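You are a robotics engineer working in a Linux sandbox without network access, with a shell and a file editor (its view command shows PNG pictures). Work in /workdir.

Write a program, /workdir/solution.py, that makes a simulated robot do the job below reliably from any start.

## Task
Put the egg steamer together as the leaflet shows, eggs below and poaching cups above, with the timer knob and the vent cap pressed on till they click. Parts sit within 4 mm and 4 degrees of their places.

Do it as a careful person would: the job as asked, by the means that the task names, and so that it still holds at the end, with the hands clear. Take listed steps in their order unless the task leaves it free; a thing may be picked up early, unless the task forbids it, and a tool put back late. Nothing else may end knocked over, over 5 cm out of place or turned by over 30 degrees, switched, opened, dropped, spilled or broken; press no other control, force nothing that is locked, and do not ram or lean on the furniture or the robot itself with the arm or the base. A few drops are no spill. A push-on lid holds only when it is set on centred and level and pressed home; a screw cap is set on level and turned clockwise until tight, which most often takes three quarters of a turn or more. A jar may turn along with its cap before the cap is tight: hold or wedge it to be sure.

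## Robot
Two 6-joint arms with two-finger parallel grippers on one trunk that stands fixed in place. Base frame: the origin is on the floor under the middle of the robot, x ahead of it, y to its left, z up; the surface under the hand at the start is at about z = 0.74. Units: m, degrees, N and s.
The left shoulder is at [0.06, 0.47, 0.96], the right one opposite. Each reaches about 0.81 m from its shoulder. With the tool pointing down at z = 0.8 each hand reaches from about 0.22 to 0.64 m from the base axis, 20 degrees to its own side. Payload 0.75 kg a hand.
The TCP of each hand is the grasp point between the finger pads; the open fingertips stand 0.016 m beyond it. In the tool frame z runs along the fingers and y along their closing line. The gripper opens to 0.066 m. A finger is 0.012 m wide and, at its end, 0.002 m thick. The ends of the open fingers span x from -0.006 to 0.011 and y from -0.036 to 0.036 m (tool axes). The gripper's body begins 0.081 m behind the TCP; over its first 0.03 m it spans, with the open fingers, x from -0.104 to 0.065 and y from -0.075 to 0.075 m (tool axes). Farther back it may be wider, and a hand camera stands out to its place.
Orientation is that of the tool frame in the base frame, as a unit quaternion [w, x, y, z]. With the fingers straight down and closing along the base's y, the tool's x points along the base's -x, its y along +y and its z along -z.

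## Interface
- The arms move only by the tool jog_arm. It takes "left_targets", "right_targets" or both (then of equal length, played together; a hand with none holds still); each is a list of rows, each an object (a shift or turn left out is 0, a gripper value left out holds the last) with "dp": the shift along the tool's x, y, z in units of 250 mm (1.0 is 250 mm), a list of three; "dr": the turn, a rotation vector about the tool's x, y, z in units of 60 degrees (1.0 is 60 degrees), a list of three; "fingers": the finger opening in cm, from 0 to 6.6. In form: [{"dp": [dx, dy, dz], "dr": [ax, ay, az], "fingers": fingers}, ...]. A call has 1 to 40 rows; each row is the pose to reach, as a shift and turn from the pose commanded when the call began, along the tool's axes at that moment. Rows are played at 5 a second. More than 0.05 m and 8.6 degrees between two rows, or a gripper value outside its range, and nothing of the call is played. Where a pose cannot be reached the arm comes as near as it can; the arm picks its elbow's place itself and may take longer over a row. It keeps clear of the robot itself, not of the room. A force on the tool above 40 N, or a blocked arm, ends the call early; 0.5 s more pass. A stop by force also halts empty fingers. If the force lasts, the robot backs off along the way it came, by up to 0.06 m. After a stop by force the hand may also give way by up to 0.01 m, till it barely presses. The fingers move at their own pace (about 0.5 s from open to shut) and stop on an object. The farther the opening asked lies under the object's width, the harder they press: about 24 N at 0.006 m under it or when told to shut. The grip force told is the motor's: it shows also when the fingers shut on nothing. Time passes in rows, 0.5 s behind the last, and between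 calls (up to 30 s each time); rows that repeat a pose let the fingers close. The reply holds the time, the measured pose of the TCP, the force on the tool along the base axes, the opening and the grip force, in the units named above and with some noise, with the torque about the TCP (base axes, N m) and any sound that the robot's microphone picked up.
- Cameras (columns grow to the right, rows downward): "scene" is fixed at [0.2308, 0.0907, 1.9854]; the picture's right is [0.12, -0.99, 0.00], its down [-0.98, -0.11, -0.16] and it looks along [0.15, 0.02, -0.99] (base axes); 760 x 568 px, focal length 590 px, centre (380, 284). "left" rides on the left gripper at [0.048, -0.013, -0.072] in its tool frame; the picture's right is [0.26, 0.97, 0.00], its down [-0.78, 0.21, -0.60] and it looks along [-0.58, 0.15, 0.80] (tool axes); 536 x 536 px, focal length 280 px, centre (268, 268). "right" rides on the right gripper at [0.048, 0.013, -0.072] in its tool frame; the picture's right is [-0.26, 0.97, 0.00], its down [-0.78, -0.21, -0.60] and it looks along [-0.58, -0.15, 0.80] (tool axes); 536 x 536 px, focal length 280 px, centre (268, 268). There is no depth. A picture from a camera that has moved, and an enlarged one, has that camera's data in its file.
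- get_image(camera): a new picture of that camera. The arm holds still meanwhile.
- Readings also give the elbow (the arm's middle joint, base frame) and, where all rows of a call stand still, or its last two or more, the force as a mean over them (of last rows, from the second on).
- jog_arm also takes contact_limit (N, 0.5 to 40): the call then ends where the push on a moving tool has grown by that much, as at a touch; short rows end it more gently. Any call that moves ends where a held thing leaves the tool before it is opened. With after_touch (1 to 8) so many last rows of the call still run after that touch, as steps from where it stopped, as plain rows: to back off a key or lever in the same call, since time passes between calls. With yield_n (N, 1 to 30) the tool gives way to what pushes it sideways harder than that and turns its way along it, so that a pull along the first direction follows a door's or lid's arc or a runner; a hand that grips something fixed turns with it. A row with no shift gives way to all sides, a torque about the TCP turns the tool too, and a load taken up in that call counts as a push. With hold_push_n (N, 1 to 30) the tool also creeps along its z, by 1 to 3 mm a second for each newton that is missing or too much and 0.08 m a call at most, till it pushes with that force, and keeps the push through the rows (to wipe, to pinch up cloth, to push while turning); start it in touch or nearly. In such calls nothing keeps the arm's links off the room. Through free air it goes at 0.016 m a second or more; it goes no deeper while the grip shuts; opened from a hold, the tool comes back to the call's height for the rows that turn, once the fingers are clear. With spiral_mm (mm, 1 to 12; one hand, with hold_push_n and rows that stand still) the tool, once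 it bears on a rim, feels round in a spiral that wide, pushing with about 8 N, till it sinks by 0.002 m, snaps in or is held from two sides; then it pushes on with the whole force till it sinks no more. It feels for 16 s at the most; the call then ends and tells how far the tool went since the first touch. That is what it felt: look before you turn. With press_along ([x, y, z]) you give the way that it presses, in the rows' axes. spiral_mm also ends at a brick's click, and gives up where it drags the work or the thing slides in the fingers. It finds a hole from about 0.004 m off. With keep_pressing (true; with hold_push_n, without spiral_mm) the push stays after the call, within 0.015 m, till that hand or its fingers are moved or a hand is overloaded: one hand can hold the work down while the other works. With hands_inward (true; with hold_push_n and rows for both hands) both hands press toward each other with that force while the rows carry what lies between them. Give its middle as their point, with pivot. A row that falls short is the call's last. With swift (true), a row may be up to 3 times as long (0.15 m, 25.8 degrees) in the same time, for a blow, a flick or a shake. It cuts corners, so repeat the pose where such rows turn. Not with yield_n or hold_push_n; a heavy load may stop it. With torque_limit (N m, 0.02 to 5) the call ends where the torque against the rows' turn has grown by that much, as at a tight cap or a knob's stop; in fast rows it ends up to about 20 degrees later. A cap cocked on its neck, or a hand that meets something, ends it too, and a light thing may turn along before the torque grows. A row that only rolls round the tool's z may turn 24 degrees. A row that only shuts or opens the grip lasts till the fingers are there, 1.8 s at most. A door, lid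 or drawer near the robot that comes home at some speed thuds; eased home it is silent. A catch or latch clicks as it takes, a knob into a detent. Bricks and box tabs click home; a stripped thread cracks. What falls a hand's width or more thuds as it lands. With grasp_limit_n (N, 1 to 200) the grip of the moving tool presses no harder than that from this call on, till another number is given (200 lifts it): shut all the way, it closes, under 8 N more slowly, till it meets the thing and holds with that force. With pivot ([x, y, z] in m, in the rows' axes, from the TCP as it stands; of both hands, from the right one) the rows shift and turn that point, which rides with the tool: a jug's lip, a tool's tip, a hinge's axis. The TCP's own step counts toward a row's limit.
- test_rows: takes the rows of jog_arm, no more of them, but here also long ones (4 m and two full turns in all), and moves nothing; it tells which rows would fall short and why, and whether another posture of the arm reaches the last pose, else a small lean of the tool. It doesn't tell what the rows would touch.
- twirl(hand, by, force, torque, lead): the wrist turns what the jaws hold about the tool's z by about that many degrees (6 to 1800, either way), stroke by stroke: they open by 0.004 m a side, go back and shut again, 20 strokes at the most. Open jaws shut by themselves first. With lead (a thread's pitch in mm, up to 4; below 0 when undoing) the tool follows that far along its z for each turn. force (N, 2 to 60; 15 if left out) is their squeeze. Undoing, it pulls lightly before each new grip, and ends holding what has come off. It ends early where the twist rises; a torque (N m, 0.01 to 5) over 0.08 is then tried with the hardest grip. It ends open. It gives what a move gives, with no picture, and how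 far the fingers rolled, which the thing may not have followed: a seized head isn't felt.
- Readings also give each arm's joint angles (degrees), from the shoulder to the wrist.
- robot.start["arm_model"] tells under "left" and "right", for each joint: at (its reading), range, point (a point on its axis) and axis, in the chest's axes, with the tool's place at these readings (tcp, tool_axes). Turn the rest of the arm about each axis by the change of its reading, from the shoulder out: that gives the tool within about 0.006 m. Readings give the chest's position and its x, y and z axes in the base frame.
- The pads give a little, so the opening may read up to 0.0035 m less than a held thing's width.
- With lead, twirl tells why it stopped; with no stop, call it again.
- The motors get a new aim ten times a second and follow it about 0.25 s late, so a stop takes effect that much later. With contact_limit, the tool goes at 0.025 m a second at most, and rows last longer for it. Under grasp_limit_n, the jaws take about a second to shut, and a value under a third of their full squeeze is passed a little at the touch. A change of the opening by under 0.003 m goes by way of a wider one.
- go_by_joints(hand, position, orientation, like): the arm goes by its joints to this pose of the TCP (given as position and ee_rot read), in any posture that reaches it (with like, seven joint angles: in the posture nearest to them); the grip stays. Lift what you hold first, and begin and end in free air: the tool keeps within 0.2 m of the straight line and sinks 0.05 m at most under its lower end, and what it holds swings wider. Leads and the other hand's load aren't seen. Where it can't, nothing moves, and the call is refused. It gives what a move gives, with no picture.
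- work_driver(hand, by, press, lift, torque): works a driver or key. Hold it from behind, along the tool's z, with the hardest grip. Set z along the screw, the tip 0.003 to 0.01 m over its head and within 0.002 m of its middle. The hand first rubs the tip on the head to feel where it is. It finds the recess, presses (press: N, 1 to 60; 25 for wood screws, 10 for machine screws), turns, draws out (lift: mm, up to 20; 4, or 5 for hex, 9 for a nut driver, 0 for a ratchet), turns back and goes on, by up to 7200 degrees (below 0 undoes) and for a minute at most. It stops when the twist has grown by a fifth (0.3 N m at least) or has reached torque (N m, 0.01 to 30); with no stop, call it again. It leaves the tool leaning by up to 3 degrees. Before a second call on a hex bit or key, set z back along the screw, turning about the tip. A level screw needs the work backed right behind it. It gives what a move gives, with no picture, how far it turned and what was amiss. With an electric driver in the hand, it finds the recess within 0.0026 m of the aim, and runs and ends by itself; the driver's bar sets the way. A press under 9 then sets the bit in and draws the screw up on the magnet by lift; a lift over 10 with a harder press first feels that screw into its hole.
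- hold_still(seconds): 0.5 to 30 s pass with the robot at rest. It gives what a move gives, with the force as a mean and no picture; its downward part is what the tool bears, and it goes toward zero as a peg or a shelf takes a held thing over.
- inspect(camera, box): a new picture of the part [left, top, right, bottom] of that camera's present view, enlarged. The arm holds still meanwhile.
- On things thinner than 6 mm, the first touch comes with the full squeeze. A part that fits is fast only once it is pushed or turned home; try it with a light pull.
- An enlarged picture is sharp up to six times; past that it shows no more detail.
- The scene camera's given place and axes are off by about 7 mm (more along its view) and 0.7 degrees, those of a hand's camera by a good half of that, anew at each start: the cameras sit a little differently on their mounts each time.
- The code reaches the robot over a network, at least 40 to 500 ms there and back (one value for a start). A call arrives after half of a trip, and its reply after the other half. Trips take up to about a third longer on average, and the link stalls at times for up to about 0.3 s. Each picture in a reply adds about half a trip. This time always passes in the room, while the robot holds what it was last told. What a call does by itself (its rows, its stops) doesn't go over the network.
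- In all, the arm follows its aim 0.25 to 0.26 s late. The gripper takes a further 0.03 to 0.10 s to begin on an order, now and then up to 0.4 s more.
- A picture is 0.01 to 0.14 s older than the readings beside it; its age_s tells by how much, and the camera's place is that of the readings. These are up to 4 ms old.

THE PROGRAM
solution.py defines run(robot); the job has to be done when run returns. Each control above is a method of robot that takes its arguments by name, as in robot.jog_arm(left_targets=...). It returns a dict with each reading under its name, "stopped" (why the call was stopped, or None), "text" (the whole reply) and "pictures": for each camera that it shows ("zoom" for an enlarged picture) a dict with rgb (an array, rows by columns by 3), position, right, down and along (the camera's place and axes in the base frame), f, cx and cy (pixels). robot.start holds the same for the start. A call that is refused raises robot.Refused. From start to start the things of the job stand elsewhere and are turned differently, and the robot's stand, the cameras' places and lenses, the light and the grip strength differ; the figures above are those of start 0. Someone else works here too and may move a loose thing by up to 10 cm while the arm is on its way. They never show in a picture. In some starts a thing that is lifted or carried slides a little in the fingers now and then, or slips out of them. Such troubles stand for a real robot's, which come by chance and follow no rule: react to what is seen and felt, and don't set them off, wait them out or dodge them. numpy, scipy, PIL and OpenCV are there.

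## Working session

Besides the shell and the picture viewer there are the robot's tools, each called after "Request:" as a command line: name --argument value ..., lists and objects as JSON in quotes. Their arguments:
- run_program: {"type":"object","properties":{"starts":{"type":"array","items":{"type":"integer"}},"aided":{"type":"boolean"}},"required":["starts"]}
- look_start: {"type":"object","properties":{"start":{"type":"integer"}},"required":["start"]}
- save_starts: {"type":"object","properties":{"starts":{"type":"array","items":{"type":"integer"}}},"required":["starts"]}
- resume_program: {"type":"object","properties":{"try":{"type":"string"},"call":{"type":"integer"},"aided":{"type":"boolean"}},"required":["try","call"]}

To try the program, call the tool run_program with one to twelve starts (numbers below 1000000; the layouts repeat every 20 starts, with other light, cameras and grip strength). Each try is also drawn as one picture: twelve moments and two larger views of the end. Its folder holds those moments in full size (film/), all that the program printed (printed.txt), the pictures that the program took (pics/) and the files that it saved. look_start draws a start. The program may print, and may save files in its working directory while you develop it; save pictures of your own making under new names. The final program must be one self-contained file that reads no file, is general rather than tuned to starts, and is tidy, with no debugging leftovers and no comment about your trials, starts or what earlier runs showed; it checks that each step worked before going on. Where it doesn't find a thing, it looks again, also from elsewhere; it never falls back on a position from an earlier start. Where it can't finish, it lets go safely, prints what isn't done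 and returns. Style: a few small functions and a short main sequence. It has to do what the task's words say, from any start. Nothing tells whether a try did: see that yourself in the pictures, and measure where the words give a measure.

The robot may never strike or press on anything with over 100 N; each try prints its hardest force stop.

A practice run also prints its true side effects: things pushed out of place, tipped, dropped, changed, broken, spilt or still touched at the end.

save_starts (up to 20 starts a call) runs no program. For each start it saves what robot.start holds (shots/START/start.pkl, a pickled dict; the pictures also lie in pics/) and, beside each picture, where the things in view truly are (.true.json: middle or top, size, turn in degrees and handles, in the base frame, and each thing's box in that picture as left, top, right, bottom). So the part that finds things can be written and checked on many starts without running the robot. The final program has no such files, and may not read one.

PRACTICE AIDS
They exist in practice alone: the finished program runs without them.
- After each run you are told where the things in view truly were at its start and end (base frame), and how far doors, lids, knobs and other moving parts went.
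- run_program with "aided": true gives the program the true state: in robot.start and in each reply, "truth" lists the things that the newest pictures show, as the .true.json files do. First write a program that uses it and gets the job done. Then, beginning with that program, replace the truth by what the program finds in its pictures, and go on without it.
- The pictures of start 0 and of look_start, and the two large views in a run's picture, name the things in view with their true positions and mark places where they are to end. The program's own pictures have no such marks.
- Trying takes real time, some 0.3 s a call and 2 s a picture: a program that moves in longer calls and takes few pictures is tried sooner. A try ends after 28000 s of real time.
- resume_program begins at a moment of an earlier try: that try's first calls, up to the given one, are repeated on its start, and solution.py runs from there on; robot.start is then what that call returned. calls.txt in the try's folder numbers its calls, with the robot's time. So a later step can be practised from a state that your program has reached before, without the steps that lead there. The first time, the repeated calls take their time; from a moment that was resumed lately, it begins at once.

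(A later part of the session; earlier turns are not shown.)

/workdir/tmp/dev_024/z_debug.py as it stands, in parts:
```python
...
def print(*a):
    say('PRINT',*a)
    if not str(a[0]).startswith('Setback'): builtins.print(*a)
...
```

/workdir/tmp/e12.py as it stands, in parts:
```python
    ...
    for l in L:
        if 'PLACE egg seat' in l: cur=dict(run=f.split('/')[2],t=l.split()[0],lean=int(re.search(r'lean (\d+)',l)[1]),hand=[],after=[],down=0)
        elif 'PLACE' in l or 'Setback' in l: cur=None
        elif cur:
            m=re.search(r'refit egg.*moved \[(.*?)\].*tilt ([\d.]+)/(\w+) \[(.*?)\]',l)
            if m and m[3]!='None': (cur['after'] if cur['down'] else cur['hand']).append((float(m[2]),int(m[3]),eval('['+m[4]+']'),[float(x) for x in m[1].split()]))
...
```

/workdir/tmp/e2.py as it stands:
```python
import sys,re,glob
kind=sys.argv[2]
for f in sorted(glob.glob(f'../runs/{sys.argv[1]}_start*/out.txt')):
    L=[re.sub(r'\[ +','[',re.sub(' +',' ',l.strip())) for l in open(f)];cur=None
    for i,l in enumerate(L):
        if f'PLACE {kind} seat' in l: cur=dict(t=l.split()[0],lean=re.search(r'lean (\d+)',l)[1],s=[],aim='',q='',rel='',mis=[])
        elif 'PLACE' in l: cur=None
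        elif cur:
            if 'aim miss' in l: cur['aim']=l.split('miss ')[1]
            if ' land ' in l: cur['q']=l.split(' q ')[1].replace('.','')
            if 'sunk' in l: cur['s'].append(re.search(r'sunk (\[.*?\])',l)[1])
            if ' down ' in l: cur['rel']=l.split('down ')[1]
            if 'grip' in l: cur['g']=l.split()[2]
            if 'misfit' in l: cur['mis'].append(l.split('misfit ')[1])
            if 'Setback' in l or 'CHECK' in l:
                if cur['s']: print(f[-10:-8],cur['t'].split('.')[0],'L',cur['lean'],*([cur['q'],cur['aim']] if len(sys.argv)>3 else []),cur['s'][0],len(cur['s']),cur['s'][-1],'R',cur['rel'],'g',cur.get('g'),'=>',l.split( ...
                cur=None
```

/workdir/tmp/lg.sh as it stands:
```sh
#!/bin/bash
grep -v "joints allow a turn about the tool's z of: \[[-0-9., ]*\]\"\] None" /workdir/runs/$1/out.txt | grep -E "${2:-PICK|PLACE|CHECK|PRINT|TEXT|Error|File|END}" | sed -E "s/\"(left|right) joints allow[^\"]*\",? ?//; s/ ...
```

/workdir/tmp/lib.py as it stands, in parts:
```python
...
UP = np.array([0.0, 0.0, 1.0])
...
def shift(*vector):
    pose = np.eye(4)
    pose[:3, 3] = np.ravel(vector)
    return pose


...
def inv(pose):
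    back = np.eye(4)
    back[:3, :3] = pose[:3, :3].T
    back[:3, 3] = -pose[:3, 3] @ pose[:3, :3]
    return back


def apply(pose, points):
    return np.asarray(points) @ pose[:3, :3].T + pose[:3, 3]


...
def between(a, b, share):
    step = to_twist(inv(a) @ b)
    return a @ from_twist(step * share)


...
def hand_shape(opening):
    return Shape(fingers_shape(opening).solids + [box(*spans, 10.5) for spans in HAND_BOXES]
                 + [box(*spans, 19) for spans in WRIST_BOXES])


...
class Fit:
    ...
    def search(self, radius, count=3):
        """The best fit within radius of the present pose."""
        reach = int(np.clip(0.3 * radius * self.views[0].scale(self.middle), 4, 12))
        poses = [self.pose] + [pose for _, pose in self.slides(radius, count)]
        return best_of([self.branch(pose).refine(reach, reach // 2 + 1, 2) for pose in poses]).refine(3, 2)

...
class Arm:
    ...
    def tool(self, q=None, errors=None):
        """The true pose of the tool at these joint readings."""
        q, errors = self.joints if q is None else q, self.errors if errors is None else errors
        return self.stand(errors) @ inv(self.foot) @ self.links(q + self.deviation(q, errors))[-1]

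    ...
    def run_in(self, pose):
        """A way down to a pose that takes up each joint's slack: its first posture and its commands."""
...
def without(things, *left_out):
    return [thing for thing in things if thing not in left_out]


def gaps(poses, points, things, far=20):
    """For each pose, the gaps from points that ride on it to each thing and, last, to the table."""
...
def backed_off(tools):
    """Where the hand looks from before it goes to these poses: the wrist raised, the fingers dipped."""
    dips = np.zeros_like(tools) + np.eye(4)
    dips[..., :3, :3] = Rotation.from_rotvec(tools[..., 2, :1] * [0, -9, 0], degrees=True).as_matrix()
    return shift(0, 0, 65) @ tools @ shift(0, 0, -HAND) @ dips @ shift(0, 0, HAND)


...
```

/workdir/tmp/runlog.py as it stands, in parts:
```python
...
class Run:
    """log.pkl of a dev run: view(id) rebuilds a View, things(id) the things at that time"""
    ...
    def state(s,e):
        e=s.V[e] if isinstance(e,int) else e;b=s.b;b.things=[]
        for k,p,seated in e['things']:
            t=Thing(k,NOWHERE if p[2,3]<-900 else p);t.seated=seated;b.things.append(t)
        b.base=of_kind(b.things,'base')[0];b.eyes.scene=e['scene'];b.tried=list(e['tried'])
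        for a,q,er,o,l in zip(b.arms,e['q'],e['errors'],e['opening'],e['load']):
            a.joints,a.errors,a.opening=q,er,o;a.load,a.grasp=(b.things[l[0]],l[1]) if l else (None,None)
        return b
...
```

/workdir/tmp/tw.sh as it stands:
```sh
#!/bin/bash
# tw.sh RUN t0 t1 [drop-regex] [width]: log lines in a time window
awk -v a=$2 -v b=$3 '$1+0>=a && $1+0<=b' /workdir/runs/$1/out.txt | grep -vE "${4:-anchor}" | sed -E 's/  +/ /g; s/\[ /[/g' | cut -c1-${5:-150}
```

```bash
cd /workdir/tmp; cat > e18.py <<'E'
from runlog import *
import re
for name in ('024_start60','024_start61','024_start67','024_start74'):
  R=Run(name);cur=None
  for l in open(R.dir+'/out.txt'):
    if 'PICK' in l: cur=None;pk=l.split('call')[0].split('PICK')[1]
    if 'PLACE egg seat' in l: cur=[l.split()[0],re.search(r'lean (\d+)',l)[1]]
    elif cur:
        if 'refit egg' in l and len(cur)==2: ids=eval(re.findall(r'\[[\d, ]+\]',l)[-1])
        if ' grip ' in l: cur.append(l.split()[2])
        if 'CHECK' in l or 'Setback' in l:
            if len(cur)>2 and int(cur[2])<=48:
                b=R.state(ids[0]);a=next(a for a in b.arms if a.load);o=without(b.things,a.load);T=shift(0,0,-8)@a.tool()
                g=[gaps([P],hand_shape(int(cur[2])).skin,o,12)[0] for P in (T,shift(0,0,9)@T,shift(0,0,18)@T,between(T,backed_off(T),.55),backed_off(T))]
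                print(name[-2:],cur,re.sub(' +',' ',pk),a.joints.round(),[(o[k].kind,np.array(g)[:,k].round().astype(int).tolist()) for k in np.argsort(np.min(g,0))[:2]],re.sub(' +',' ',l.strip()[-34:]))
            cur=None
E
python3 e18.py; cd ..; tmp/tw.sh 024_start60 1147 1194 'identify' 170;  tmp/tw.sh 024_start60 2934 3060 'identify|anchor|misfit' 150
```

```text
60 ['781.7', '51', '48']  egg left [630. 96. 814.] tilt 3 lean 54  [-43.  60.  49.  50.  49. -82.] [('rack', [5, 6, 8, 12, 12]), ('base', [6, 12, 12, 12, 12])] 823.4 CHECK egg False [4.3 0.3]
60 ['855.9', '27', '45']  egg left [669. 140. 815.] tilt 2 lean 29  [-28.  63.  35.   2.  52.  -5.] [('egg', [1, 4, 8, 12, 12]), ('rack', [4, 10, 12, 12, 12])] 888.1 CHECK egg False [ 5.9 18.2]
60 ['1147.0', '27', '45']  egg left [415. -11. 780.] tilt 6 lean 22  [-29.  64.  33. -12.  56.  21.] [('rack', [2, 7, 12, 12, 12]), ('egg', [3, 6, 10, 12, 12])]  arm did not get where it was sent
60 ['1553.8', '27', '48']  egg left [420. 253. 780.] tilt 3 lean 25  [-30.  63.  33. -10.  55.  18.] [('egg', [3, 6, 10, 12, 12]), ('rack', [4, 9, 12, 12, 12])] 1593.4 CHECK egg True [2. 2.]
60 ['2002.4', '9', '48']  egg left [581. 175. 814.] tilt 7 lean 16  [ -27.   55.   47.   -6.   72. -133.] [('rack', [5, 12, 12, 12, 12]), ('egg', [5, 8, 11, 12, 12])] g False [ 1.8 0.6 2.1 0.2 11.6]
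60 ['2331.4', '30', '45']  egg left [582. 178. 814.] tilt 5 lean 35  [-28.  61.  40.   3.  49.  -8.] [('egg', [1, 7, 12, 12, 12]), ('egg', [2, 5, 9, 12, 12])] 85.4 CHECK egg False [3.4 4. 5.1]
60 ['2512.6', '30', '45']  egg left [580. 117. 814.] tilt 4 lean 26  [-28.  59.  43.   2.  45.  -8.] [('egg', [1, 7, 12, 12, 12]), ('egg', [3, 6, 10, 12, 12])] 2543.1 CHECK egg False [16. 0.9]
60 ['2757.7', '48', '48']  egg left [631. 97. 814.] tilt 7 lean 55  [-42.  62.  44.  46.  52. -78.] [('rack', [3, 6, 8, 12, 12]), ('base', [6, 12, 12, 12, 12])] 2793.7 CHECK egg True [0.9 1.5]
60 ['2965.9', '14', '45']  egg left [578. 119. 814.] tilt 3 lean 12  [-32.  54.  49.  -6.  61.  11.] [('rack', [1, 3, 7, 12, 12]), ('base', [4, 9, 12, 12, 12])] CK egg False [17.1 32.4 4.3 15.6]
60 ['3130.1', '27', '48']  egg left [419. 253. 781.] tilt 1 lean 26  [-27.  65.  29.  -4.  57.   4.] [('egg', [3, 6, 10, 12, 12]), ('rack', [6, 11, 12, 12, 12])] 3183.2 CHECK egg True [3.9]
60 ['3718.3', '27', '48']  egg left [415. -10. 781.] tilt 4 lean 31  [-30.  64.  32.  -9.  57.  17.] [('egg', [3, 6, 9, 12, 12]), ('rack', [4, 9, 12, 12, 12])] 3754.8 CHECK egg True [0.8 2.1]
60 ['4053.9', '26', '48']  egg left [581. 175. 814.] tilt 3 lean 24  [-21.  44.  73. -32.  45.  68.] [('rack', [5, 12, 12, 12, 12]), ('egg', [5, 8, 11, 12, 12])] ECK egg True [0.8 1.9 1.8 1.5 1.7]
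60 ['4221.8', '9', '48']  egg left [581. 180. 814.] tilt 3 lean 12  [-29.  57.  41.  -0.  77. 148.] [('egg', [3, 6, 10, 12, 12]), ('base', [6, 12, 12, 12, 12])] CK egg False [1.3 2.5 0.8 3.4 5.1]
61 ['896.8', '30', '45']  egg left [426. 127. 779.] tilt 10 lean 20  [-39.  62.  36.  -2.  50.   8.] [('rack', [2, 6, 12, 12, 12]), ('egg', [4, 7, 10, 12, 12])] 936.5 CHECK egg False [9.9 2.7]
61 ['1057.5', '60', '48']  egg left [522. 213. 760.] tilt 89 lean 29  [-22.  66.  46. -69.  52. -82.] [('base', [3, 12, 12, 12, 12]), ('egg', [4, 11, 12, 12, 12])] 1094.0 CHECK egg True [1.5 3.6]
61 ['1512.4', '5', '48']  egg left [543. 115. 814.] tilt 3 lean 9  [-37.  58.  41.  -2.  76.  36.] [('base', [5, 12, 12, 12, 12]), ('egg', [5, 8, 11, 12, 12])] ECK egg True [1.5 1.4 1. 1.5 0.5]
67 ['1318.9', '18', '48']  egg right [537. -52. 814.] tilt 9 lean 27  [ 38.  60.  38.  10.  68. -37.] [('egg', [4, 7, 10, 12, 12]), ('rack', [4, 12, 12, 12, 12])] CK egg False [3.4 7.1 8.8 9.1 2.6]
74 ['835.2', '36', '45']  egg right [583. -84. 814.] tilt 5 lean 40  [ 42.  52.  59. -26.  44.  54.] [('rack', [1, 4, 7, 12, 12]), ('base', [7, 12, 12, 12, 12])] 865.7 CHECK egg False [ 2.9 36.4]
74 ['1013.0', '32', '45']  egg right [419. -36. 780.] tilt 0 lean 30  [ 30.  59.  43.  22.  60. 127.] [('egg', [0, 3, 7, 12, 12]), ('rack', [3, 5, 11, 12, 12])] 1068.9 CHECK egg False [38. 1.1]
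74 ['1283.2', '27', '45']  egg right [ 420. -103. 780.] tilt 6 lean 21  [ 29.  62.  35.  11.  58. -23.] [('rack', [3, 8, 12, 12, 12]), ('egg', [3, 6, 9, 12, 12])] 1328.5 CHECK egg True [1.7 2.7]
74 ['1428.9', '54', '48']  egg left [625. 127. 768.] tilt 1 lean 54  [-51.  67.  37.  -1.  22.  -2.] [('egg', [4, 7, 9, 12, 12]), ('rack', [6, 12, 12, 12, 12])]  CHECK egg False [2.9 3.1 1.7 8. ]
74 ['1812.6', '27', '48']  egg right [ 563. -176. 815.] tilt 4 lean 31  [ 29.  61.  37.  11.  57. -25.] [('rack', [2, 6, 12, 12, 12]), ('egg', [5, 10, 12, 12, 12])] 858.7 CHECK egg True [3.5 2.2 3. ]
74 ['1884.2', '24', '48']  egg right [ 622. -171. 814.] tilt 4 lean 26  [ 26.  51.  56.   9.  52. 153.] [('rack', [3, 5, 8, 12, 12]), ('base', [4, 11, 12, 12, 12])] 6 CHECK egg True [3.4 1.2 3.1 2.7]
74 ['2171.2', '24', '48']  egg right [ 539. -121. 815.] tilt 4 lean 27  [ 35.  61.  37. -23.  70.  63.] [('egg', [5, 8, 11, 12, 12]), ('rack', [5, 10, 12, 12, 12])] 2202.9 CHECK egg False [2.2 4.2]
74 ['2321.1', '30', '45']  egg right [416. 30. 780.] tilt 1 lean 31  [ 19.  58.  46.  32.  64. 100.] [('egg', [2, 6, 9, 12, 12]), ('rack', [3, 12, 12, 12, 12])] 2373.2 CHECK egg False [1.8 7.7]
1147.0 PLACE egg seat [636. 97. 787.] tilt 0 lean 27 call 559
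1154.4 anchor base [0. 0.7 -0. ] rack [0. 2.2 76. ] drift [-0. -0. 0.] [-0.4 0.1 -0.1] [-1.5 0.2 -0.8]
1154.4 refit egg True 0.74 [71. 81. 74.] moved [-0.4 -0.7 -0.7 0.8 -0.5 -0. ] err [-0. 0.4 -0.5] tilt 1.5/1 [286, 287, 288] d075
1154.4 aim miss [-3.2 2.5 13.8] [1.4 0.3 -0. ]
1164.9 land 4 miss [0.8 -0.6 1.3] q [-29. 64. 33. -12. 56. 21.]
1164.9 anchor base [-0. -0.1 -0. ] rack [0.1 2.2 76.1] drift [0.1 -0. 0.1] [-0.3 0.1 -0.1] [-1.4 0.1 -0.8]
1164.9 refit egg True 0.73 [66. 82. 77.] moved [-0.2 0.1 -0.1 -0.1 0. 0.1] err [0.7 -0.2 -0.1] tilt 0.2/0 [289, 290, 291] d076
1164.9 aim miss [0.5 -0.7 9.3] [0.1 0.2 0. ]
1173.4 land 3 miss [-0.5 0. -1.6] q [-29. 64. 33. -12. 56. 21.]
1173.4 anchor base [-0. 0.3 0. ] rack [0.1 2.2 76.1] drift [-0.3 -0. -0.2] [-0.6 0.1 -0.2] [-1.7 0.2 -0.8]
1173.4 refit egg True 0.72 [66. 82. 76.] moved [0.4 0. 0.3 0. -0. 0. ] err [0.7 0.3 -0.6] tilt 0.6/1 [292, 293, 294] d077
1173.4 aim miss [-0.6 -0.2 6.7] [0.4 0.4 -0. ]
1177.0 sunk [1.2 -1.2 5.2] F [1.1, -1.3, 0.8]
1178.5 sunk [1.2 -0.8 0.2] F [-1.3, 1.2, 2.9]
1178.5 down [1.2 -0.8 -0.6] [0.2 -0.1 -0.1]
1181.4 grip 45 ->44.7 0.0
1183.7 PRINT Setback: the arm did not get where it was sent
1183.7 withdraw from [631.5 104.1 902.4] F [-8.9, 4.0, 4.3]
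1193.0 anchor base [0.1 -0.9 0. ] rack [0.9 2.3 76.9] drift [0.2 0. 0.1] [-0.5 -0.2 -0.1] [-0.6 -0.2 -0.8]
1193.0 refit egg True 0.76 [81. 0. 69.] moved [0.5 0.2 0.1 -0.9 1.4 -0.1] err [-0.2 0.7 -0.3] tilt 1.9/3 [296, 297, 298] d078
1193.0 misfit [0.5 -0. -0. ] tilt 1.9
1193.0 refit egg True 0.78 [88. 68. 72.] moved [-1.6 -0.3 0.6 1. -4.8 0.1] err [-0.2 0.5 -0.4] tilt 5.0/4 [296, 297, 298] d079
1193.0 misfit [1.2 0.5 -0. ] tilt 5.1
1193.0 CHECK egg False [3.1 8.3]
1193.0 PICK egg left [636. 96. 814.] tilt 5 lean 29 call 593 cpu 345
2934.5 refit egg True 0.77 [84. 78. 63.] moved [-0.2 0.1 0. -0.3 -0.3 -0. ] err [-0.4 0. -0.4] tilt 2.2/2 [659, 660, 661] d242
2934.5 refit egg True 0.75 [88. 68. 65.] moved [0.7 -0.2 0.2 -0.7 4. 0. ] err [0.4 -0.1 0.5] tilt 3.3/4 [659, 660, 661] d243
2934.5 refit egg True 0.74 [81. 65. 69.] moved [0. 0. -0. 0.1 0.2 -0. ] err [-0.3 0.2 0.4] tilt 0.9/2 [659, 660, 661] d244
2934.5 refit egg True 0.77 [87. 67. 73.] moved [0. 0. 0. 0.5 -0.3 -0. ] err [0.7 -0.2 -0.4] tilt 1.4/1 [659, 660, 661] d245
2934.5 CHECK egg False [3.6 5.5 1.5 2.3]
2934.5 PICK egg left [578. 119. 814.] tilt 3 lean 12 call 1402 cpu 890
2955.4 refit egg True 0.87 [87.] moved [0.5 -0.1 0.5 -0. 0.6 -0. ] [666] d247
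2960.8 land 2 miss [0.6 -0.1 0.8] q [-34. 59. 39. 1. 70. -20.]
2962.2 sunk [0.6 -0. 0.4] F [-0.9, 0.1, 0.6]
2964.1 grip 0 ->39.2 15.7
2965.9 PLACE egg seat [577. 119. 786.] tilt 0 lean 14 call 1409
2971.1 refit egg True 0.74 [76. 0. 70.] moved [0.7 1.1 -1.8 1.1 -1.3 -0. ] err [0.5 -0.7 0.2] tilt 1.5/2 [667, 668, 669] d248
2971.1 aim miss [0.6 -0.6 14.6] [1.1 -0.9 -0. ]
2977.3 land 2 miss [-0. -0.3 -1.4] q [-32. 54. 49. -6. 61. 11.]
2977.3 refit egg True 0.77 [77. 0. 77.] moved [0.1 0.1 0.1 -0. 0. 0. ] err [0.1 -0. -0.6] tilt 0.2/2 [670, 671, 672] d249
2977.3 aim miss [-0.3 -0.4 6.8] [0.1 0.1 0. ]
2980.8 sunk [-0.2 -0. 0.1] F [-0.6, -0.7, 1.8]
2981.8 sunk [-0.3 -0.1 1. ] F [1.1, -1.4, 0.6]
2982.9 sunk [-0.1 -0.1 0.4] F [0.5, -0.7, 2.2]
2982.9 down [-0.1 -0.1 -0.4] [0.1 0.1 0.2]
2985.7 grip 45 ->45.5 1.0
2994.5 refit egg True 0.74 [83. 67. 63.] moved [-0.9 -0.9 -0.4 5.1 -6.4 -0.1] err [-0.3 0.1 0.2] tilt 10.4/9 [674, 675, 676] d250
2994.5 refit egg True 0.78 [89. 71. 71.] moved [-1.1 -3.5 -0.3 0.1 -19.7 -0.1] err [0.2 -0.1 0.7] tilt 19.6/19 [674, 675, 676] d251
2994.5 refit egg True 0.72 [78. 0. 62.] moved [0.6 0.3 0.3 0.4 -3.3 0. ] err [0.2 0.5 0.7] tilt 2.5/1 [674, 675, 676] d252
2994.5 refit egg True 0.76 [84. 67. 70.] moved [0.5 0.6 -0.3 -5.8 -7.9 -0.2] err [0.2 0.5 0.3] tilt 9.4/8 [674, 675, 676] d253
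2994.5 CHECK egg False [17.1 32.4 4.3 15.6]
2994.5 PICK egg left [670. 143. 815.] tilt 1 lean 28 call 1443 cpu 933
3041.1 refit egg True 0.73 [73.] moved [1.5 -0.4 0.5 -0.8 0.8 -0. ] [690] d258
3050.8 land 4 miss [0.7 0.6 0.2] q [-26. 65. 29. -5. 56. 6.]
3052.1 sunk [1. 0.5 1.2] F [1.5, -2.2, 1.7]
3053.4 grip 0 ->41.6 15.9
3055.2 PRINT Setback: the arm did not get where it was sent
3055.2 withdraw from [676.3 142.5 868. ] F [-3.3, 1.4, -0.2]
3058.0 PLACE egg rest [420. 253. 752.] tilt 0 lean 27 call 1454
```

```bash
cd /workdir; tmp/tw.sh 024_start78 1745 1870 'identify' 150 | grep -v refit; echo; tmp/tw.sh 024_start68 1400 1440 'identify|refit' 150; echo;  tmp/tw.sh 024_start69 1335 1370 'identify|refit' 150; echo; tmp/tw.sh 024_start61 2045 2085 'identify|refit' 150; cd tmp; python3 e2.py 024 lid | cut -c1-150
```

```text
1746.7 land 2 miss [0.2 -0.6 0.3] q [2. 58. 57. 59. 77. -108.]
1748.2 sunk [0.9 -0. 1.5] F [-5.0, -0.5, 2.0]
1750.3 grip 0 ->30.9 33.1
1752.6 PLACE lid seat [573. 77. 862.] tilt 0 lean 60 call 736
1763.5 anchor base [-0.1 -0. -0. ] tier [-1.2 0.4 90.1] drift [0.4 0. 0.3] [0.1 -0. 0.1] [-0.9 -0.3 -0.2]
1763.5 aim miss [1.5 -1.6 19.6] [-1.1 -0.8 -0. ]
1775.4 land 3 miss [-0.1 -0.2 -2.7] q [48. 57. 35. -5. 29. 6.]
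1775.4 anchor base [-0. -0. 0.] tier [0.8 -1.5 90.2] drift [0.4 -0.2 0.3] [0.1 -0. 0.1] [-0.8 -0.3 -0.2]
1775.4 aim miss [0.5 0.4 8.4] [-0.6 0.6 0. ]
1786.8 land 3 miss [-0.3 -0.4 0.5] q [48. 56. 36. -6. 29. 6.]
1786.8 anchor base [0. 0. 0.] tier [1.7 -2.4 90.3] drift [0.3 -0.3 0.1] [0.1 -0. 0.1] [-0.5 0. -0.4]
1786.8 aim miss [1.2 0.4 11.5] [-0.7 0.1 -0. ]
1801.0 land 4 miss [-0.3 -0.3 1.1] q [48. 56. 37. -5. 29. 5.]
1801.0 anchor base [-0. -0. 0.] tier [2.6 -3. 90.1] drift [0.3 -0.2 0.1] [0.1 -0.1 0.1] [-0.6 0.1 -0.6]
1801.0 aim miss [0.2 0.3 12.1] [-0.4 0.7 0. ]
1807.7 sunk [0.8 1.1 1.4] F [1.1, 1.0, 0.1]
1809.3 sunk [1. 1.1 0.3] F [-3.4, -3.9, 1.0]
1809.3 down [1. 1.1 -0.5] [-0.3 0.6 -0.1]
1810.9 grip 47 ->46.9 0.1
1822.8 anchor base [0. 0.1 0. ] tier [2.6 -2.9 90.1] drift [0.1 0. 0.1] [-0.6 0.1 -0.6] [0.4 0.3 0.7]
1822.8 misfit [0.9 1.6 -0.1] tilt 0.3
1822.8 CHECK lid True [2.]
1822.8 SLIDE lid [-1.8 -1.2 0. ] -0.0 by [2.9 2.3] call 770
1840.6 land 2 miss [-0.2 -0.2 0.4] q [-36. 43. 49. -4. 59. -2.]
1842.2 sunk [0.1 -0.1 -0.6] F [0.5, 0.3, 2.9]
1843.8 grip 0 ->30.9 32.7
1854.0 shove 7 [-2.1 -2.2 -0. ] [-0.1 -0. 0. ] -> [-0.5 1. 0.2] [0.2 0.3 0.1] F [-0.2, -1.4, 4.6]
1855.5 grip 50 ->50.0 1.4
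1865.6 anchor base [0.1 0. -0. ] tier [0.7 -1.1 90.2] drift [0.2 0.1 0.1] [-0.7 -0.1 -0.4] [0.4 0. 0.3]
1865.6 misfit [1.6 2.3 -0.1] tilt 0.3
1865.6 CHECK lid True [3.]
1865.6 STEP lid tier [-1. -0.8] 0.2 rack [1.6 -0.3] -0.4 lid [0.9 1.4] 0.0 ring [0.3 0.4] -0.0 pics 359
1865.6 PICK cap right [618. -158. 748.] tilt 1 lean 17 call 792 cpu 343

1408.2 land 4 miss [0.8 -0.6 2.1] q [45. 56. 36. 10. 33. 165.]
1408.2 anchor base [0. -0. 0.] tier [2.3 -3.2 -90.4] drift [0.3 0.2 0.1] [0. -0. 0.] [-0.4 -0. -0.2]
1408.2 aim miss [1.2 0.1 13.3] [-0.2 0.2 0. ]
1419.7 land 4 miss [-0. 0.4 0.7] q [46. 56. 36. 9. 33. 166.]
1419.7 anchor base [-0.1 0.1 0. ] tier [2.4 -3.2 -90.4] drift [0.4 0.2 0.1] [-0. -0. 0.] [-0.1 0.1 -0.2]
1419.7 aim miss [-0. 0.1 11.8] [-0.6 0.2 0. ]
1424.7 sunk [0.1 0.9 0.6] F [0.7, 1.6, 0.3]
1425.7 sunk [0. 1.7 0.4] F [4.1, 3.6, 1.7]
1425.7 down [0. 1.7 -0.4] [-0. 0.3 -0.3]
1426.9 grip 50 ->49.8 0.1
1428.8 TEXT 734 jog_arm ['right hand out of reach, approached as far as the arm can: row 6 (row 6: the arm is stretched; short by 0.001 m and 0.0 degr
1437.7 anchor base [0. -0.1 0. ] tier [2.3 -3.2 -90.5] drift [0.1 0. 0. ] [-0.1 0.1 -0.3] [-0.1 0.3 0.5]
1437.7 misfit [-0.3 -1.5 -0.1] tilt 0.2
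1437.7 CHECK lid True [1.6]
1437.7 SLIDE lid [-2.8 -0.9 0. ] 0.0 by [4. 1.9] call 740

1343.5 land 3 miss [0.3 0.3 -0.7] q [41. 43. 53. -5. 43. 10.]
1343.5 anchor base [-0. -0. 0.] tier [3.5 -3.2 -89.2] drift [0. -0.1 -0. ] [0.1 -0.1 0. ] [-0.4 0.1 -0.4]
1343.5 aim miss [0.9 0.6 10.4] [-0.3 0.2 0. ]
1351.3 land 2 miss [0.1 0.3 -0.6] q [41. 43. 53. -5. 43. 10.]
1351.3 anchor base [-0. -0. 0.] tier [3.5 -3.2 -89.2] drift [0.2 -0. 0.1] [0.1 -0.1 0. ] [-0.3 0.1 -0.4]
1351.3 aim miss [0.3 -0. 10.2] [-0.5 0.2 0. ]
1356.1 sunk [-0.1 1.1 1.7] F [1.1, 0.9, 1.3]
1357.5 sunk [0.8 1.7 -0.3] F [2.4, 1.8, 2.0]
1357.5 down [0.8 1.7 -1.1] [-0.4 0. 0.1]
1359.0 grip 50 ->49.9 0.1
1369.1 anchor base [0.2 0. 0. ] tier [3.4 -3.2 -89.3] drift [0.2 -0.1 0.1] [0.1 0.2 -0.3] [-0.3 -0.1 -0.3]
1369.1 misfit [-0.7 -2.3 -0.1] tilt 0.5
1369.1 CHECK lid True [2.3]
1369.1 SLIDE lid [-1.9 -1.3 0. ] 0.0 by [3.2 2.7] call 619

2055.1 land 3 miss [-0.5 -0.4 -1. ] q [45. 56. 37. 16. 30. -17.]
2055.1 anchor base [-0. 0. 0.] tier [1.5 -3.1 90.3] drift [0.2 -0.3 -0.1] [0. -0. 0.] [-0.2 0. -0.2]
2055.1 aim miss [1.3 0.6 10. ] [-0.6 0.5 0. ]
2063.4 land 2 miss [-0.1 0. -1.1] q [45. 56. 38. 15. 29. -16.]
2063.4 anchor base [-0. -0. 0.] tier [1.5 -3.1 90.2] drift [0.3 -0.3 -0. ] [0.1 -0. 0. ] [-0.3 -0. -0.2]
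2063.4 aim miss [-0.1 0. 9.9] [-0.6 0.6 0. ]
2068.5 sunk [0.6 1.1 1.5] F [1.2, 1.3, 1.0]
2070.0 sunk [0.6 1. 0.7] F [0.6, 0.9, 0.2]
2070.0 down [0.6 1. -0.1] [-0.4 0.6 -0.2]
2071.6 grip 50 ->49.9 0.1
2082.8 anchor base [0.1 -0. 0. ] tier [1.6 -3. 90.2] drift [0.1 0.1 0.1] [-0.3 -0.1 -0.1] [0. 0.2 0.3]
2082.8 misfit [-1.1 1.6 -0.2] tilt 1.6
2082.8 CHECK lid True [1.6]
2082.8 SLIDE lid [-3. -0.4 0. ] -0.0 by [4.2 1.1] call 906
60 4825 L 32 [0.1 -0.3 1.5] 2 [0.1 -0.4 0.1] R [0.1 -0.4 -0.7] [0.2 0.1 -0.2] g 50 =>  True [0.8]
61 2020 L 60 [0.6 1.1 1.5] 2 [0.6 1. 0.7] R [0.6 1. -0.1] [-0.4 0.6 -0.2] g 50 =>  True [1.6]
64 1330 L 36 [0.3 0.1 -2.7] 1 [0.3 0.1 -2.7] R [0.3 0.1 -0.7] [-0.5 0.1 -0.1] g 50 =>  True [1.3]
65 1184 L 60 [0. 0.6 0.8] 2 [-0. 0.6 0.2] R [-0. 0.6 -0.6] [-0.3 0.3 -0. ] g 50 =>  True [0.5]
67 2069 L 40 [0.3 0.8 1.9] 2 [0.1 1. -0.3] R [0.1 1. -1.1] [-0.5 0.2 -0.1] g 47 =>  True [1.3]
68 1362 L 56 [0.1 0.9 0.6] 2 [0. 1.7 0.4] R [0. 1.7 -0.4] [-0. 0.3 -0.3] g 50 =>  True [1.6]
69 1312 L 40 [-0.1 1.1 1.7] 2 [0.8 1.7 -0.3] R [0.8 1.7 -1.1] [-0.4 0. 0.1] g 50 =>  True [2.3]
70 1223 L 28 [0.3 0.9 1.8] 2 [0.7 0.9 -0.2] R [0.7 0.9 -1. ] [-0.3 0.2 -0.1] g 50 =>  True [1.1]
74 3260 L 24 [0.9 0.8 1.1] 2 [0.9 1.1 0.1] R [0.9 1.1 -0.7] [-0.4 0. 0.1] g 50 =>  True [1.2]
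76 1328 L 36 [-1. 0.3 -2.2] 1 [-1. 0.3 -2.2] R [-1. 0.3 -0.2] [-0.7 0.4 -0.1] g 50 =>  True [0.8]
78 1752 L 60 [0.8 1.1 1.4] 2 [1. 1.1 0.3] R [1. 1.1 -0.5] [-0.3 0.6 -0.1] g 47 =>  True [2.]
```

```bash
cd /workdir/tmp; cat > e19.py <<'E'
from runlog import *
R=Run('024_start68');b=R.state(R.picks[-1])
for k,q in ((1,[45,56,36,10,33,165]),(1,[41,43,53,-5,43,10]),(1,[48,57,35,-5,29,6]),(0,[-36,43,49,-4,59,-2]),(0,[-31,58,48,15,41,156]),(0,[-28,63,35,2,52,-5]),(0,[-28,53,50,-3,68,0]),(0,[-43,60,49,50,49,-82])):
    a=b.arms[k];T=a.tool(np.array(q,float));f,P=a.run_in(T);F=a.tool(f)
    p=T[:3,3]+9*T[:3,2]
    print(q,(f-q).round(1),'tip',(apply(F@inv(T),p)-p).round(1),'cup level',(apply(F@inv(T),p-UP*58)-p+UP*58).round(1))
E
python3 e19.py; cd ..; for s in 60 64 65 67 70 74 76; do tmp/lg.sh 024_start$s 'STEP (cup|lid|cap)' 120; done
```

```text
[45, 56, 36, 10, 33, 165] [-0.2 -0.6 -1.   0.6  2.4 -0.6] tip [-1.5 -2.3 10.1] cup level [-2.  -2.6 10.1]
[41, 43, 53, -5, 43, 10] [-0.2 -0.7 -1.   1.   2.3 -1.2] tip [-2.  -2.7  9.6] cup level [-2.8 -3.   9.6]
[48, 57, 35, -5, 29, 6] [-0.2 -0.6 -1.   1.3  2.3 -1.4] tip [-0.7 -2.7  9.6] cup level [-1.2 -3.2  9.6]
[-36, 43, 49, -4, 59, -2] [-0.3 -0.7 -1.   0.8  2.3 -1. ] tip [-3.4  2.3 10.2] cup level [-3.7  3.1 10.2]
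[-31, 58, 48, 15, 41, 156] [-0.2 -0.7 -1.   0.4  2.3 -0.4] tip [-0.9  0.5 10.9] cup level [-1.1  1.1 10.9]
[-28, 63, 35, 2, 52, -5] [-0.2 -0.6 -1.   0.8  2.4 -0.8] tip [-1.9  0.7 10.9] cup level [-2.3  1.3 10.9]
[-28, 53, 50, -3, 68, 0] [-0.2 -0.7 -1.   0.7  2.3 -1. ] tip [-2.   1.  11.2] cup level [-2.3  1.9 11.2]
[-43, 60, 49, 50, 49, -82] [-0.3 -1.1  0.9  0.6  1.2 -0.6] tip [-2.5  2.9  7.7] cup level [-2.1  3.4  7.7]
4759.9 STEP cup tier [-0.4 -0.5] -0.3 rack [-1.4 1.4] 0.7 ring [-0.4 -0.4] -0.0 pics 1035
4873.9 STEP lid tier [-0.4 -0.4] -0.3 rack [-1.4 1.4] 0.7 lid [0.1 -0.5] -0.0 ring [-0.4 -0.3] -0.0 pics 1061
5017.9 STEP cap tier [-0.4 -0.4] -0.3 rack [-1.4 1.4] 0.7 lid [-1. -0.5] -0.0 ring [-0.3 -0.3] -0.0 pics 1089
1310.5 STEP cup tier [0.7 0.2] -0.1 rack [0.1 1.5] 0.8 ring [0.8 -0.5] -0.0 pics 328
1374.7 STEP lid tier [0.3 -0.1] -0.1 rack [0.1 1.5] 0.8 lid [-0.6 -0.1] 0.0 ring [0.8 -0.5] -0.0 pics 343
1448.6 STEP cap tier [0.4 -0.1] -0.1 rack [0.2 1.5] 0.8 lid [-0.8 -0.6] -0.0 ring [0.8 -0.5] -0.0 pics 360
1161.5 STEP cup tier [-0.4 0.4] 0.1 rack [0.8 -0.4] 0.0 ring [-1.3 -1. ] -0.0 pics 275
1218.6 STEP lid tier [-0.9 0. ] 0.2 rack [0.8 -0.5] 0.0 lid [-0.5 -0. ] -0.0 ring [-1.3 -1.1] -0.0 pics 287
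1375.8 STEP cap tier [-0.9 0. ] 0.2 rack [0.8 -0.5] 0.0 lid [-1.8 1.2] 0.0 ring [-1.4 -1.1] -0.0 pics 318
2047.8 STEP cup tier [-0.1 0.7] -0.0 rack [-0.1 -1.2] -0.9 ring [0.2 -0.4] 0.0 pics 431
2123.2 STEP lid tier [-1.8 -0.6] 0.2 rack [-0.1 -1.2] -0.9 lid [-1. 0.3] 0.0 ring [0.2 -0.4] 0.0 pics 449
2283.3 STEP cap tier [-1.8 -0.6] 0.2 rack [-0.1 -1.2] -0.9 lid [-2.6 -0.6] 0.0 ring [0.2 -0.4] 0.0 pics 477
1204.8 STEP cup tier [0.3 0. ] -0.1 rack [-1.2 1.3] -1.4 ring [-1.2 -0. ] 0.0 pics 308
1254.1 STEP lid tier [0.2 -0.2] -0.2 rack [-1.2 1.2] -1.4 lid [0.3 0.4] 0.0 ring [-1.2 -0.1] 0.0 pics 320
1339.6 STEP cap tier [0.2 -0.2] -0.2 rack [-1.2 1.2] -1.4 lid [-0.6 -0.7] -0.0 ring [-1.2 -0.1] 0.0 pics 340
3238.4 STEP cup tier [-0.1 0. ] 0.1 rack [-0.4 1.8] -0.2 ring [-0.8 -0.9] -0.0 pics 679
3304.9 STEP lid tier [-1. -0.9] -0.3 rack [-0.4 1.9] -0.2 lid [-0.3 0. ] 0.0 ring [-0.8 -0.8] -0.0 pics 694
3417.1 STEP cap tier [-1. -0.9] -0.3 rack [-0.4 1.8] -0.2 lid [-0.7 -0.4] -0.0 ring [-0.8 -0.8] -0.0 pics 714
1307.1 STEP cup tier [-0.2 0.3] -0.1 rack [-2. -0.2] -1.1 ring [0.3 0.3] -0.0 pics 310
1366.1 STEP lid tier [-1.1 -0.5] -0.1 rack [-2. -0.3] -1.1 lid [-1.8 -0.5] -0.0 ring [0.3 0.3] -0.0 pics 325
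1636.3 STEP cap tier [-1.1 -0.5] -0.1 rack [-2. -0.3] -1.1 lid [-2.5 -1.3] -0.0 ring [0.3 0.3] -0.0 pics 373
```

```bash
cd /workdir; tmp/lg.sh 024_start74 'PICK|CHECK|STEP|SLIDE|PRINT' 110 | sed 's/call.*//' | cut -c1-80 | awk '$1<2900'; cd tmp; python3 e2.py 024 egg | grep '^74' | cut -c1-150; cd ..; tmp/tw.sh 024_start78 532 580 'zz' 150; tmp/tw.sh 024_start67 575 662 'anchor' 150
```

```text
 199.6 PICK egg left [588. 246. 778.] tilt 1 lean 1 
 302.6 PICK knob right [317. -223. 757.] tilt 27 lean 36 
 368.3 PICK knob left [386. -169. 767.] tilt 83 lean 34 
 432.7 CHECK knob True [1.]
 464.1 CHECK knob True [1.]
 464.1 STEP knob pics 119
 464.1 PICK beaker left [513. 151. 770.] tilt 0 lean 36 
 527.9 CHECK beaker True [0.9]
 527.9 STEP beaker pics 134
 527.9 PICK rack left [408. 310. 770.] tilt 0 lean 0 
 575.4 PICK rack right [511. 122. 765.] tilt 4 lean 54 
 636.0 CHECK rack True [0.8]
 636.0 STEP rack rack [-0.4 -0.6] -0.3 pics 157
 636.0 PICK egg right [413. 96. 780.] tilt 0 lean 30 
 712.0 CHECK egg True [1.4]
 712.0 PICK egg right [416. 30. 780.] tilt 1 lean 37 
 801.1 CHECK egg False [1.2 7.4]
 801.1 PICK egg right [583. -84. 814.] tilt 5 lean 40 
 865.7 CHECK egg False [2.9 36.4]
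 865.7 PICK egg right [586. -80. 814.] tilt 23 lean 20 
 940.8 CHECK egg True [4.]
 940.8 PICK egg right [419. -36. 780.] tilt 0 lean 30 
1007.2 PRINT Setback: a pose is out of reach
1068.9 CHECK egg False [38. 1.1]
1068.9 PICK egg right [639. -113. 813.] tilt 23 lean 31 
1161.4 CHECK egg True [0.5]
1161.4 PICK egg right [413. 96. 780.] tilt 0 lean 27 
1237.0 CHECK egg True [0.5]
1237.0 PICK egg right [420. -103. 780.] tilt 6 lean 21 
1328.5 CHECK egg True [1.7 2.7]
1328.5 PICK egg right [416. 29. 780.] tilt 2 lean 26 
1395.2 CHECK egg True [2.6 2.6 1.6]
1395.2 PICK egg left [625. 127. 768.] tilt 1 lean 54 
1473.1 CHECK egg False [2.9 3.1 1.7 8. ]
1473.1 PICK egg right [539. -121. 815.] tilt 5 lean 11 
1563.4 CHECK egg True [3.2 3.5 1.7 2.6]
1563.4 PICK egg left [410. 162. 780.] tilt 3 lean 3 
1617.3 CHECK egg True [2.4 3.3 1.6 2.7]
1617.3 PICK egg right [416. 31. 780.] tilt 2 lean 14 
1692.0 CHECK egg False [5.3 2.9 6.4 6.7 3.2]
1692.0 PICK egg right [634. -113. 814.] tilt 3 lean 27 
1774.9 CHECK egg True [1.5 3.1]
1774.9 PICK egg right [563. -176. 815.] tilt 4 lean 31 
1858.7 CHECK egg True [3.5 2.2 3. ]
1858.7 PICK egg right [622. -171. 814.] tilt 4 lean 26 
1924.6 CHECK egg True [3.4 1.2 3.1 2.7]
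1924.6 PICK egg right [419. -36. 780.] tilt 1 lean 2 
1994.2 CHECK egg True [1.1 2.6 1. 3. 3.2]
1994.2 SLIDE rack [-1.7 -0.2 0. ] -2.0 by [1.8 0.2] 
2034.9 CHECK egg False [2.1 13.3 10.3 3.8 5.5]
2034.9 PICK egg right [622. -169. 814.] tilt 7 lean 51 
2131.3 CHECK egg False [2.1 4.4]
2131.3 PICK egg right [539. -121. 815.] tilt 4 lean 27 
2202.9 CHECK egg False [2.2 4.2]
2202.9 PICK egg right [623. -169. 814.] tilt 2 lean 26 
2277.2 CHECK egg True [2.5]
2277.2 PICK egg right [416. 30. 780.] tilt 1 lean 31 
2373.2 CHECK egg False [1.8 7.7]
2373.2 PICK egg right [620. -172. 814.] tilt 5 lean 27 
2446.1 CHECK egg True [1.5 0.9]
2446.1 PICK egg right [635. -111. 814.] tilt 3 lean 27 
2514.4 CHECK egg True [1.6 0.7]
2514.4 PICK egg right [582. -82. 814.] tilt 9 lean 35 
2585.2 CHECK egg True [1.6 2.7 1.3]
2585.2 PICK egg right [413. 94. 780.] tilt 8 lean 41 
2659.1 CHECK egg True [1.5 2.5 2.4 1. ]
2659.1 PICK egg right [419. -37. 778.] tilt 97 lean 40 
2736.9 CHECK egg False [1.1 2.6 10.9 2.6 1.1]
2736.9 PICK egg right [539. -120. 814.] tilt 6 lean 12 
2810.7 CHECK egg True [1.3 2.9 1.5 2.8 0.7]
2810.7 STEP egg rack [-0.4 1.9] -0.2 pics 587
2810.7 PICK ring left [609. 392. 780.] tilt 0 lean 4 
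2864.1 PICK ring right [419. -36. 792.] tilt 0 lean 4 
74 679 L 30 [-0.1 0.1 -0.3] 2 [-0.5 -0.3 0.2] R [-0.5 -0.3 -0.6] [0.3 -0.1 0.1] g 60 =>  True [1.4]
74 744 L 36 [-0.3 0.1 0.4] 3 [-0.5 0.8 0.4] R [-0.5 0.8 -0.4] [0.6 0.1 0.1] g 57 =>  False [1.2 7.4]
74 835 L 36 [0.4 -0. 0.4] 3 [0.3 0.3 0.6] R [0.3 0.3 -0.2] [0.4 0.2 0. ] g 45 =>  False [2.9 36.4]
74 1013 L 32 [0. -0.2 1.2] 3 [0.3 0.4 0.5] R [0.3 0.4 -0.3] [-0. 0.3 -0.1] g 45 =>  False [38. 1.1]
74 1283 L 27 [0.4 0.2 1.3] 2 [0.2 0.2 0.4] R [0.2 0.2 -0.4] [-0.3 -0.1 -0.2] g 45 =>  True [1.7 2.7]
74 1358 L 24 [-0.2 0.2 -0.4] 2 [-0.1 0. 0.5] R [-0.1 0. -0.3] [-0.3 0.2 -0.3] g 60 =>  True [2.6 2.6 1.6]
74 1428 L 54 [0.8 0.3 0.1] 3 [1.1 -0.2 1.5] R [1.1 -0.2 0.7] [-0.1 -0. -0. ] g 48 =>  False [2.9 3.1 1.7 8. ]
74 1508 L 6 [0.6 0.8 0.3] 3 [0.3 1.3 0.6] R [0.3 1.3 -0.2] [0.2 -0.2 0.1] g 60 =>  True [3.2 3.5 1.7 2.6]
74 1650 L 12 [0.4 -0.2 -0.6] 3 [0.2 -0.2 -0. ] R [0.2 -0.2 -0.8] [0.1 0.1 0. ] g 51 =>  False [5.3 2.9 6.4 6.7 3.2]
74 1812 L 27 [0.2 -0.4 2.1] 3 [0.2 0.6 0.1] R [0.2 0.6 -0.7] [-0.3 0.1 -0.2] g 48 =>  True [3.5 2.2 3. ]
74 1884 L 24 [-0.6 -0.2 0.9] 2 [-0.7 0.2 0.7] R [-0.7 0.2 -0.1] [0.3 0.2 -0. ] g 48 =>  True [3.4 1.2 3.1 2.7]
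74 1953 L 3 [-0.2 0.4 -0.3] 2 [0. 0.7 0.6] R [0. 0.7 -0.2] [-0.3 -0.4 -0. ] g 57 =>  True [1.1 2.6 1. 3. 3.2]
74 2171 L 24 [1. 0.5 0.9] 2 [-0.1 0.5 0.5] R [-0.1 0.5 -0.3] [-0.9 0.1 0.2] g 48 =>  False [2.2 4.2]
74 2321 L 30 [-0.7 -0.3 -0.8] 2 [-0.7 -0.2 0.1] R [-0.7 -0.2 -0.7] [-0.5 0.1 -0.1] g 45 =>  False [1.8 7.7]
74 2411 L 24 [-0.4 0.7 0.5] 3 [0. 0.8 1. ] R [0. 0.8 0.2] [-0.5 0.3 0.3] g 51 =>  True [1.5 0.9]
74 2552 L 27 [0.6 0.5 1.2] 2 [0.7 0.6 0.9] R [0.7 0.6 0.1] [-0.2 -0.2 -0.2] g 60 =>  True [1.6 2.7 1.3]
74 2614 L 33 [0.4 0.1 0.9] 3 [1.1 0.3 1.3] R [1.1 0.3 0.5] [-0.1 -0.3 0. ] g 51 =>  True [1.5 2.5 2.4 1. ]
74 2687 L 57 [0.2 -1.1 -0. ] 3 [0.1 0. 1.2] R [0.1 0. 0.4] [0.8 0.6 -0.1] g 54 =>  False [1.1 2.6 10.9 2.6 1.1
74 2769 L 6 [-0.4 -0.3 0.3] 3 [-0.1 -0.1 0.1] R [-0.1 -0.1 -0.7] [0. -0.2 -0. ] g 51 =>  True [1.3 2.9 1.5 2.8 0.7]
 532.6 anchor base [0.1 -0.2 -0. ] base [0. 0. 0.] drift [0.1 0. 0.1] [-0.2 -0. -0.1] [-0.5 0.5 0.7]
 532.6 refit beaker True 0.50 [51. 43. 54.] moved [1.7 -0. 0.1 -0.3 -0.2 -0. ] err [0.1 -0.2 0.9] tilt 0.5/0 [118, 119, 120] d015
 532.6 misfit [-0.1 1.3 0.9] tilt 0.6
 532.6 CHECK beaker True [1.4]
 532.6 STEP beaker pics 120
 532.6 PICK rack left [395. 449. 770.] tilt 0 lean 20 call 218 cpu 108
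 546.0 refit rack True 0.60 [60.] moved [-1. 0.6 -0.3 -0.1 -0. 0.1] [122] d016
 552.6 land 2 miss [-0.3 -0.3 0.5] q [-11. 20. 114. 16. 57. -135.]
 554.3 sunk [-0.7 -0. -1. ] F [0.5, -0.4, 1.7]
 555.9 grip 0 ->0.0 24.9
 557.5 grip 36 ->36.0 0.2
 557.5 PRINT Setback: the fingers missed the rack
 557.5 withdraw from [393.8 450. 812.7] F [1.4, -0.1, 1.4]
 569.7 identify rack [370.8 438.6 770.1] 0.07 [7. 5. 9.] err [-44.2 26.9 -0.8] tilt 2.2/0 [124, 125, 126] d017
 569.7 identify rack [415.6 411.4 770.6] 0.67 [70. 68. 64.] err [0.4 0.1 -0.2] tilt 0.1/0 [127, 128, 129] d018
 569.7 PICK rack left [416. 411. 771.] tilt 0 lean 20 call 236 cpu 114
 593.4 refit egg True 0.53 [53.] moved [-0.3 0.3 0.9 0. 0. -0.1] [143] d023
 597.3 land 1 miss [-0.3 0.3 -0.3] q [52. 31. 112. -60. 40. -66.]
 598.7 sunk [0.3 0.5 1.1] F [-2.5, -2.2, 3.0]
 600.6 grip 0 ->40.3 16.1
 602.7 PLACE egg seat [627. -23. 786.] tilt 0 lean 54 call 265
 613.0 refit egg True 0.64 [69. 63. 59.] moved [-0.5 -2.8 -1.3 0.7 0.4 -0. ] err [0.3 0.6 0.4] tilt 1.0/1 [144, 145, 146] d024
 613.0 aim miss [-2. -4.3 15.6] [0.4 0.8 -0. ]
 622.8 land 3 miss [0. 0.5 -0.2] q [47. 69. 35. -51. 43. 67.]
 622.8 refit egg True 0.49 [58. 48. 44.] moved [0.3 -0.4 0.2 -0. 2.6 0.1] err [0.5 -0.2 -0.2] tilt 2.8/0 [147, 148, 149] d025
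 622.8 aim miss [-0.8 -0.3 8.1] [-0. 2.7 -0. ]
 635.0 land 4 miss [0.5 -0.1 1. ] q [47. 68. 38. -58. 41. 73.]
 635.0 refit egg True 0.56 [65. 51. 52.] moved [-0.3 0.4 -0. -0.5 -3.1 -0. ] err [0.2 0.2 -0.2] tilt 3.0/2 [150, 151, 152] d026
 635.0 aim miss [1.9 0.2 9. ] [-0.4 -3. -0. ]
 646.7 land 4 miss [-0.4 -0.3 -0.5] q [46. 68. 36. -50. 42. 67.]
 646.7 refit egg True 0.54 [61. 61. 49.] moved [0. 0.6 1. -2.5 -4.5 0. ] err [-0.3 0.8 0.3] tilt 4.9/1 [153, 154, 155] d027
 646.7 aim miss [2. -1. 8.6] [-2.4 -4.3 -0.1]
 654.4 land 2 miss [-0.1 0.1 1. ] q [45. 68. 34. -42. 43. 61.]
 654.4 refit egg True 0.60 [71. 55. 53.] moved [0. -0.7 -1.3 2.8 4.6 -0.2] err [0.5 0.6 0.5] tilt 5.4/6 [156, 157, 158] d028
 654.4 aim miss [-1.8 0.5 7.8] [2.9 4.4 -0.1]
 654.4 PRINT Setback: the egg does not line up
 654.4 withdraw from [622.2 -24.5 828.1] F [-4.0, -5.7, 0.8]
 661.1 PLACE egg seat [626. -23. 786.] tilt 0 lean 54 call 297
```

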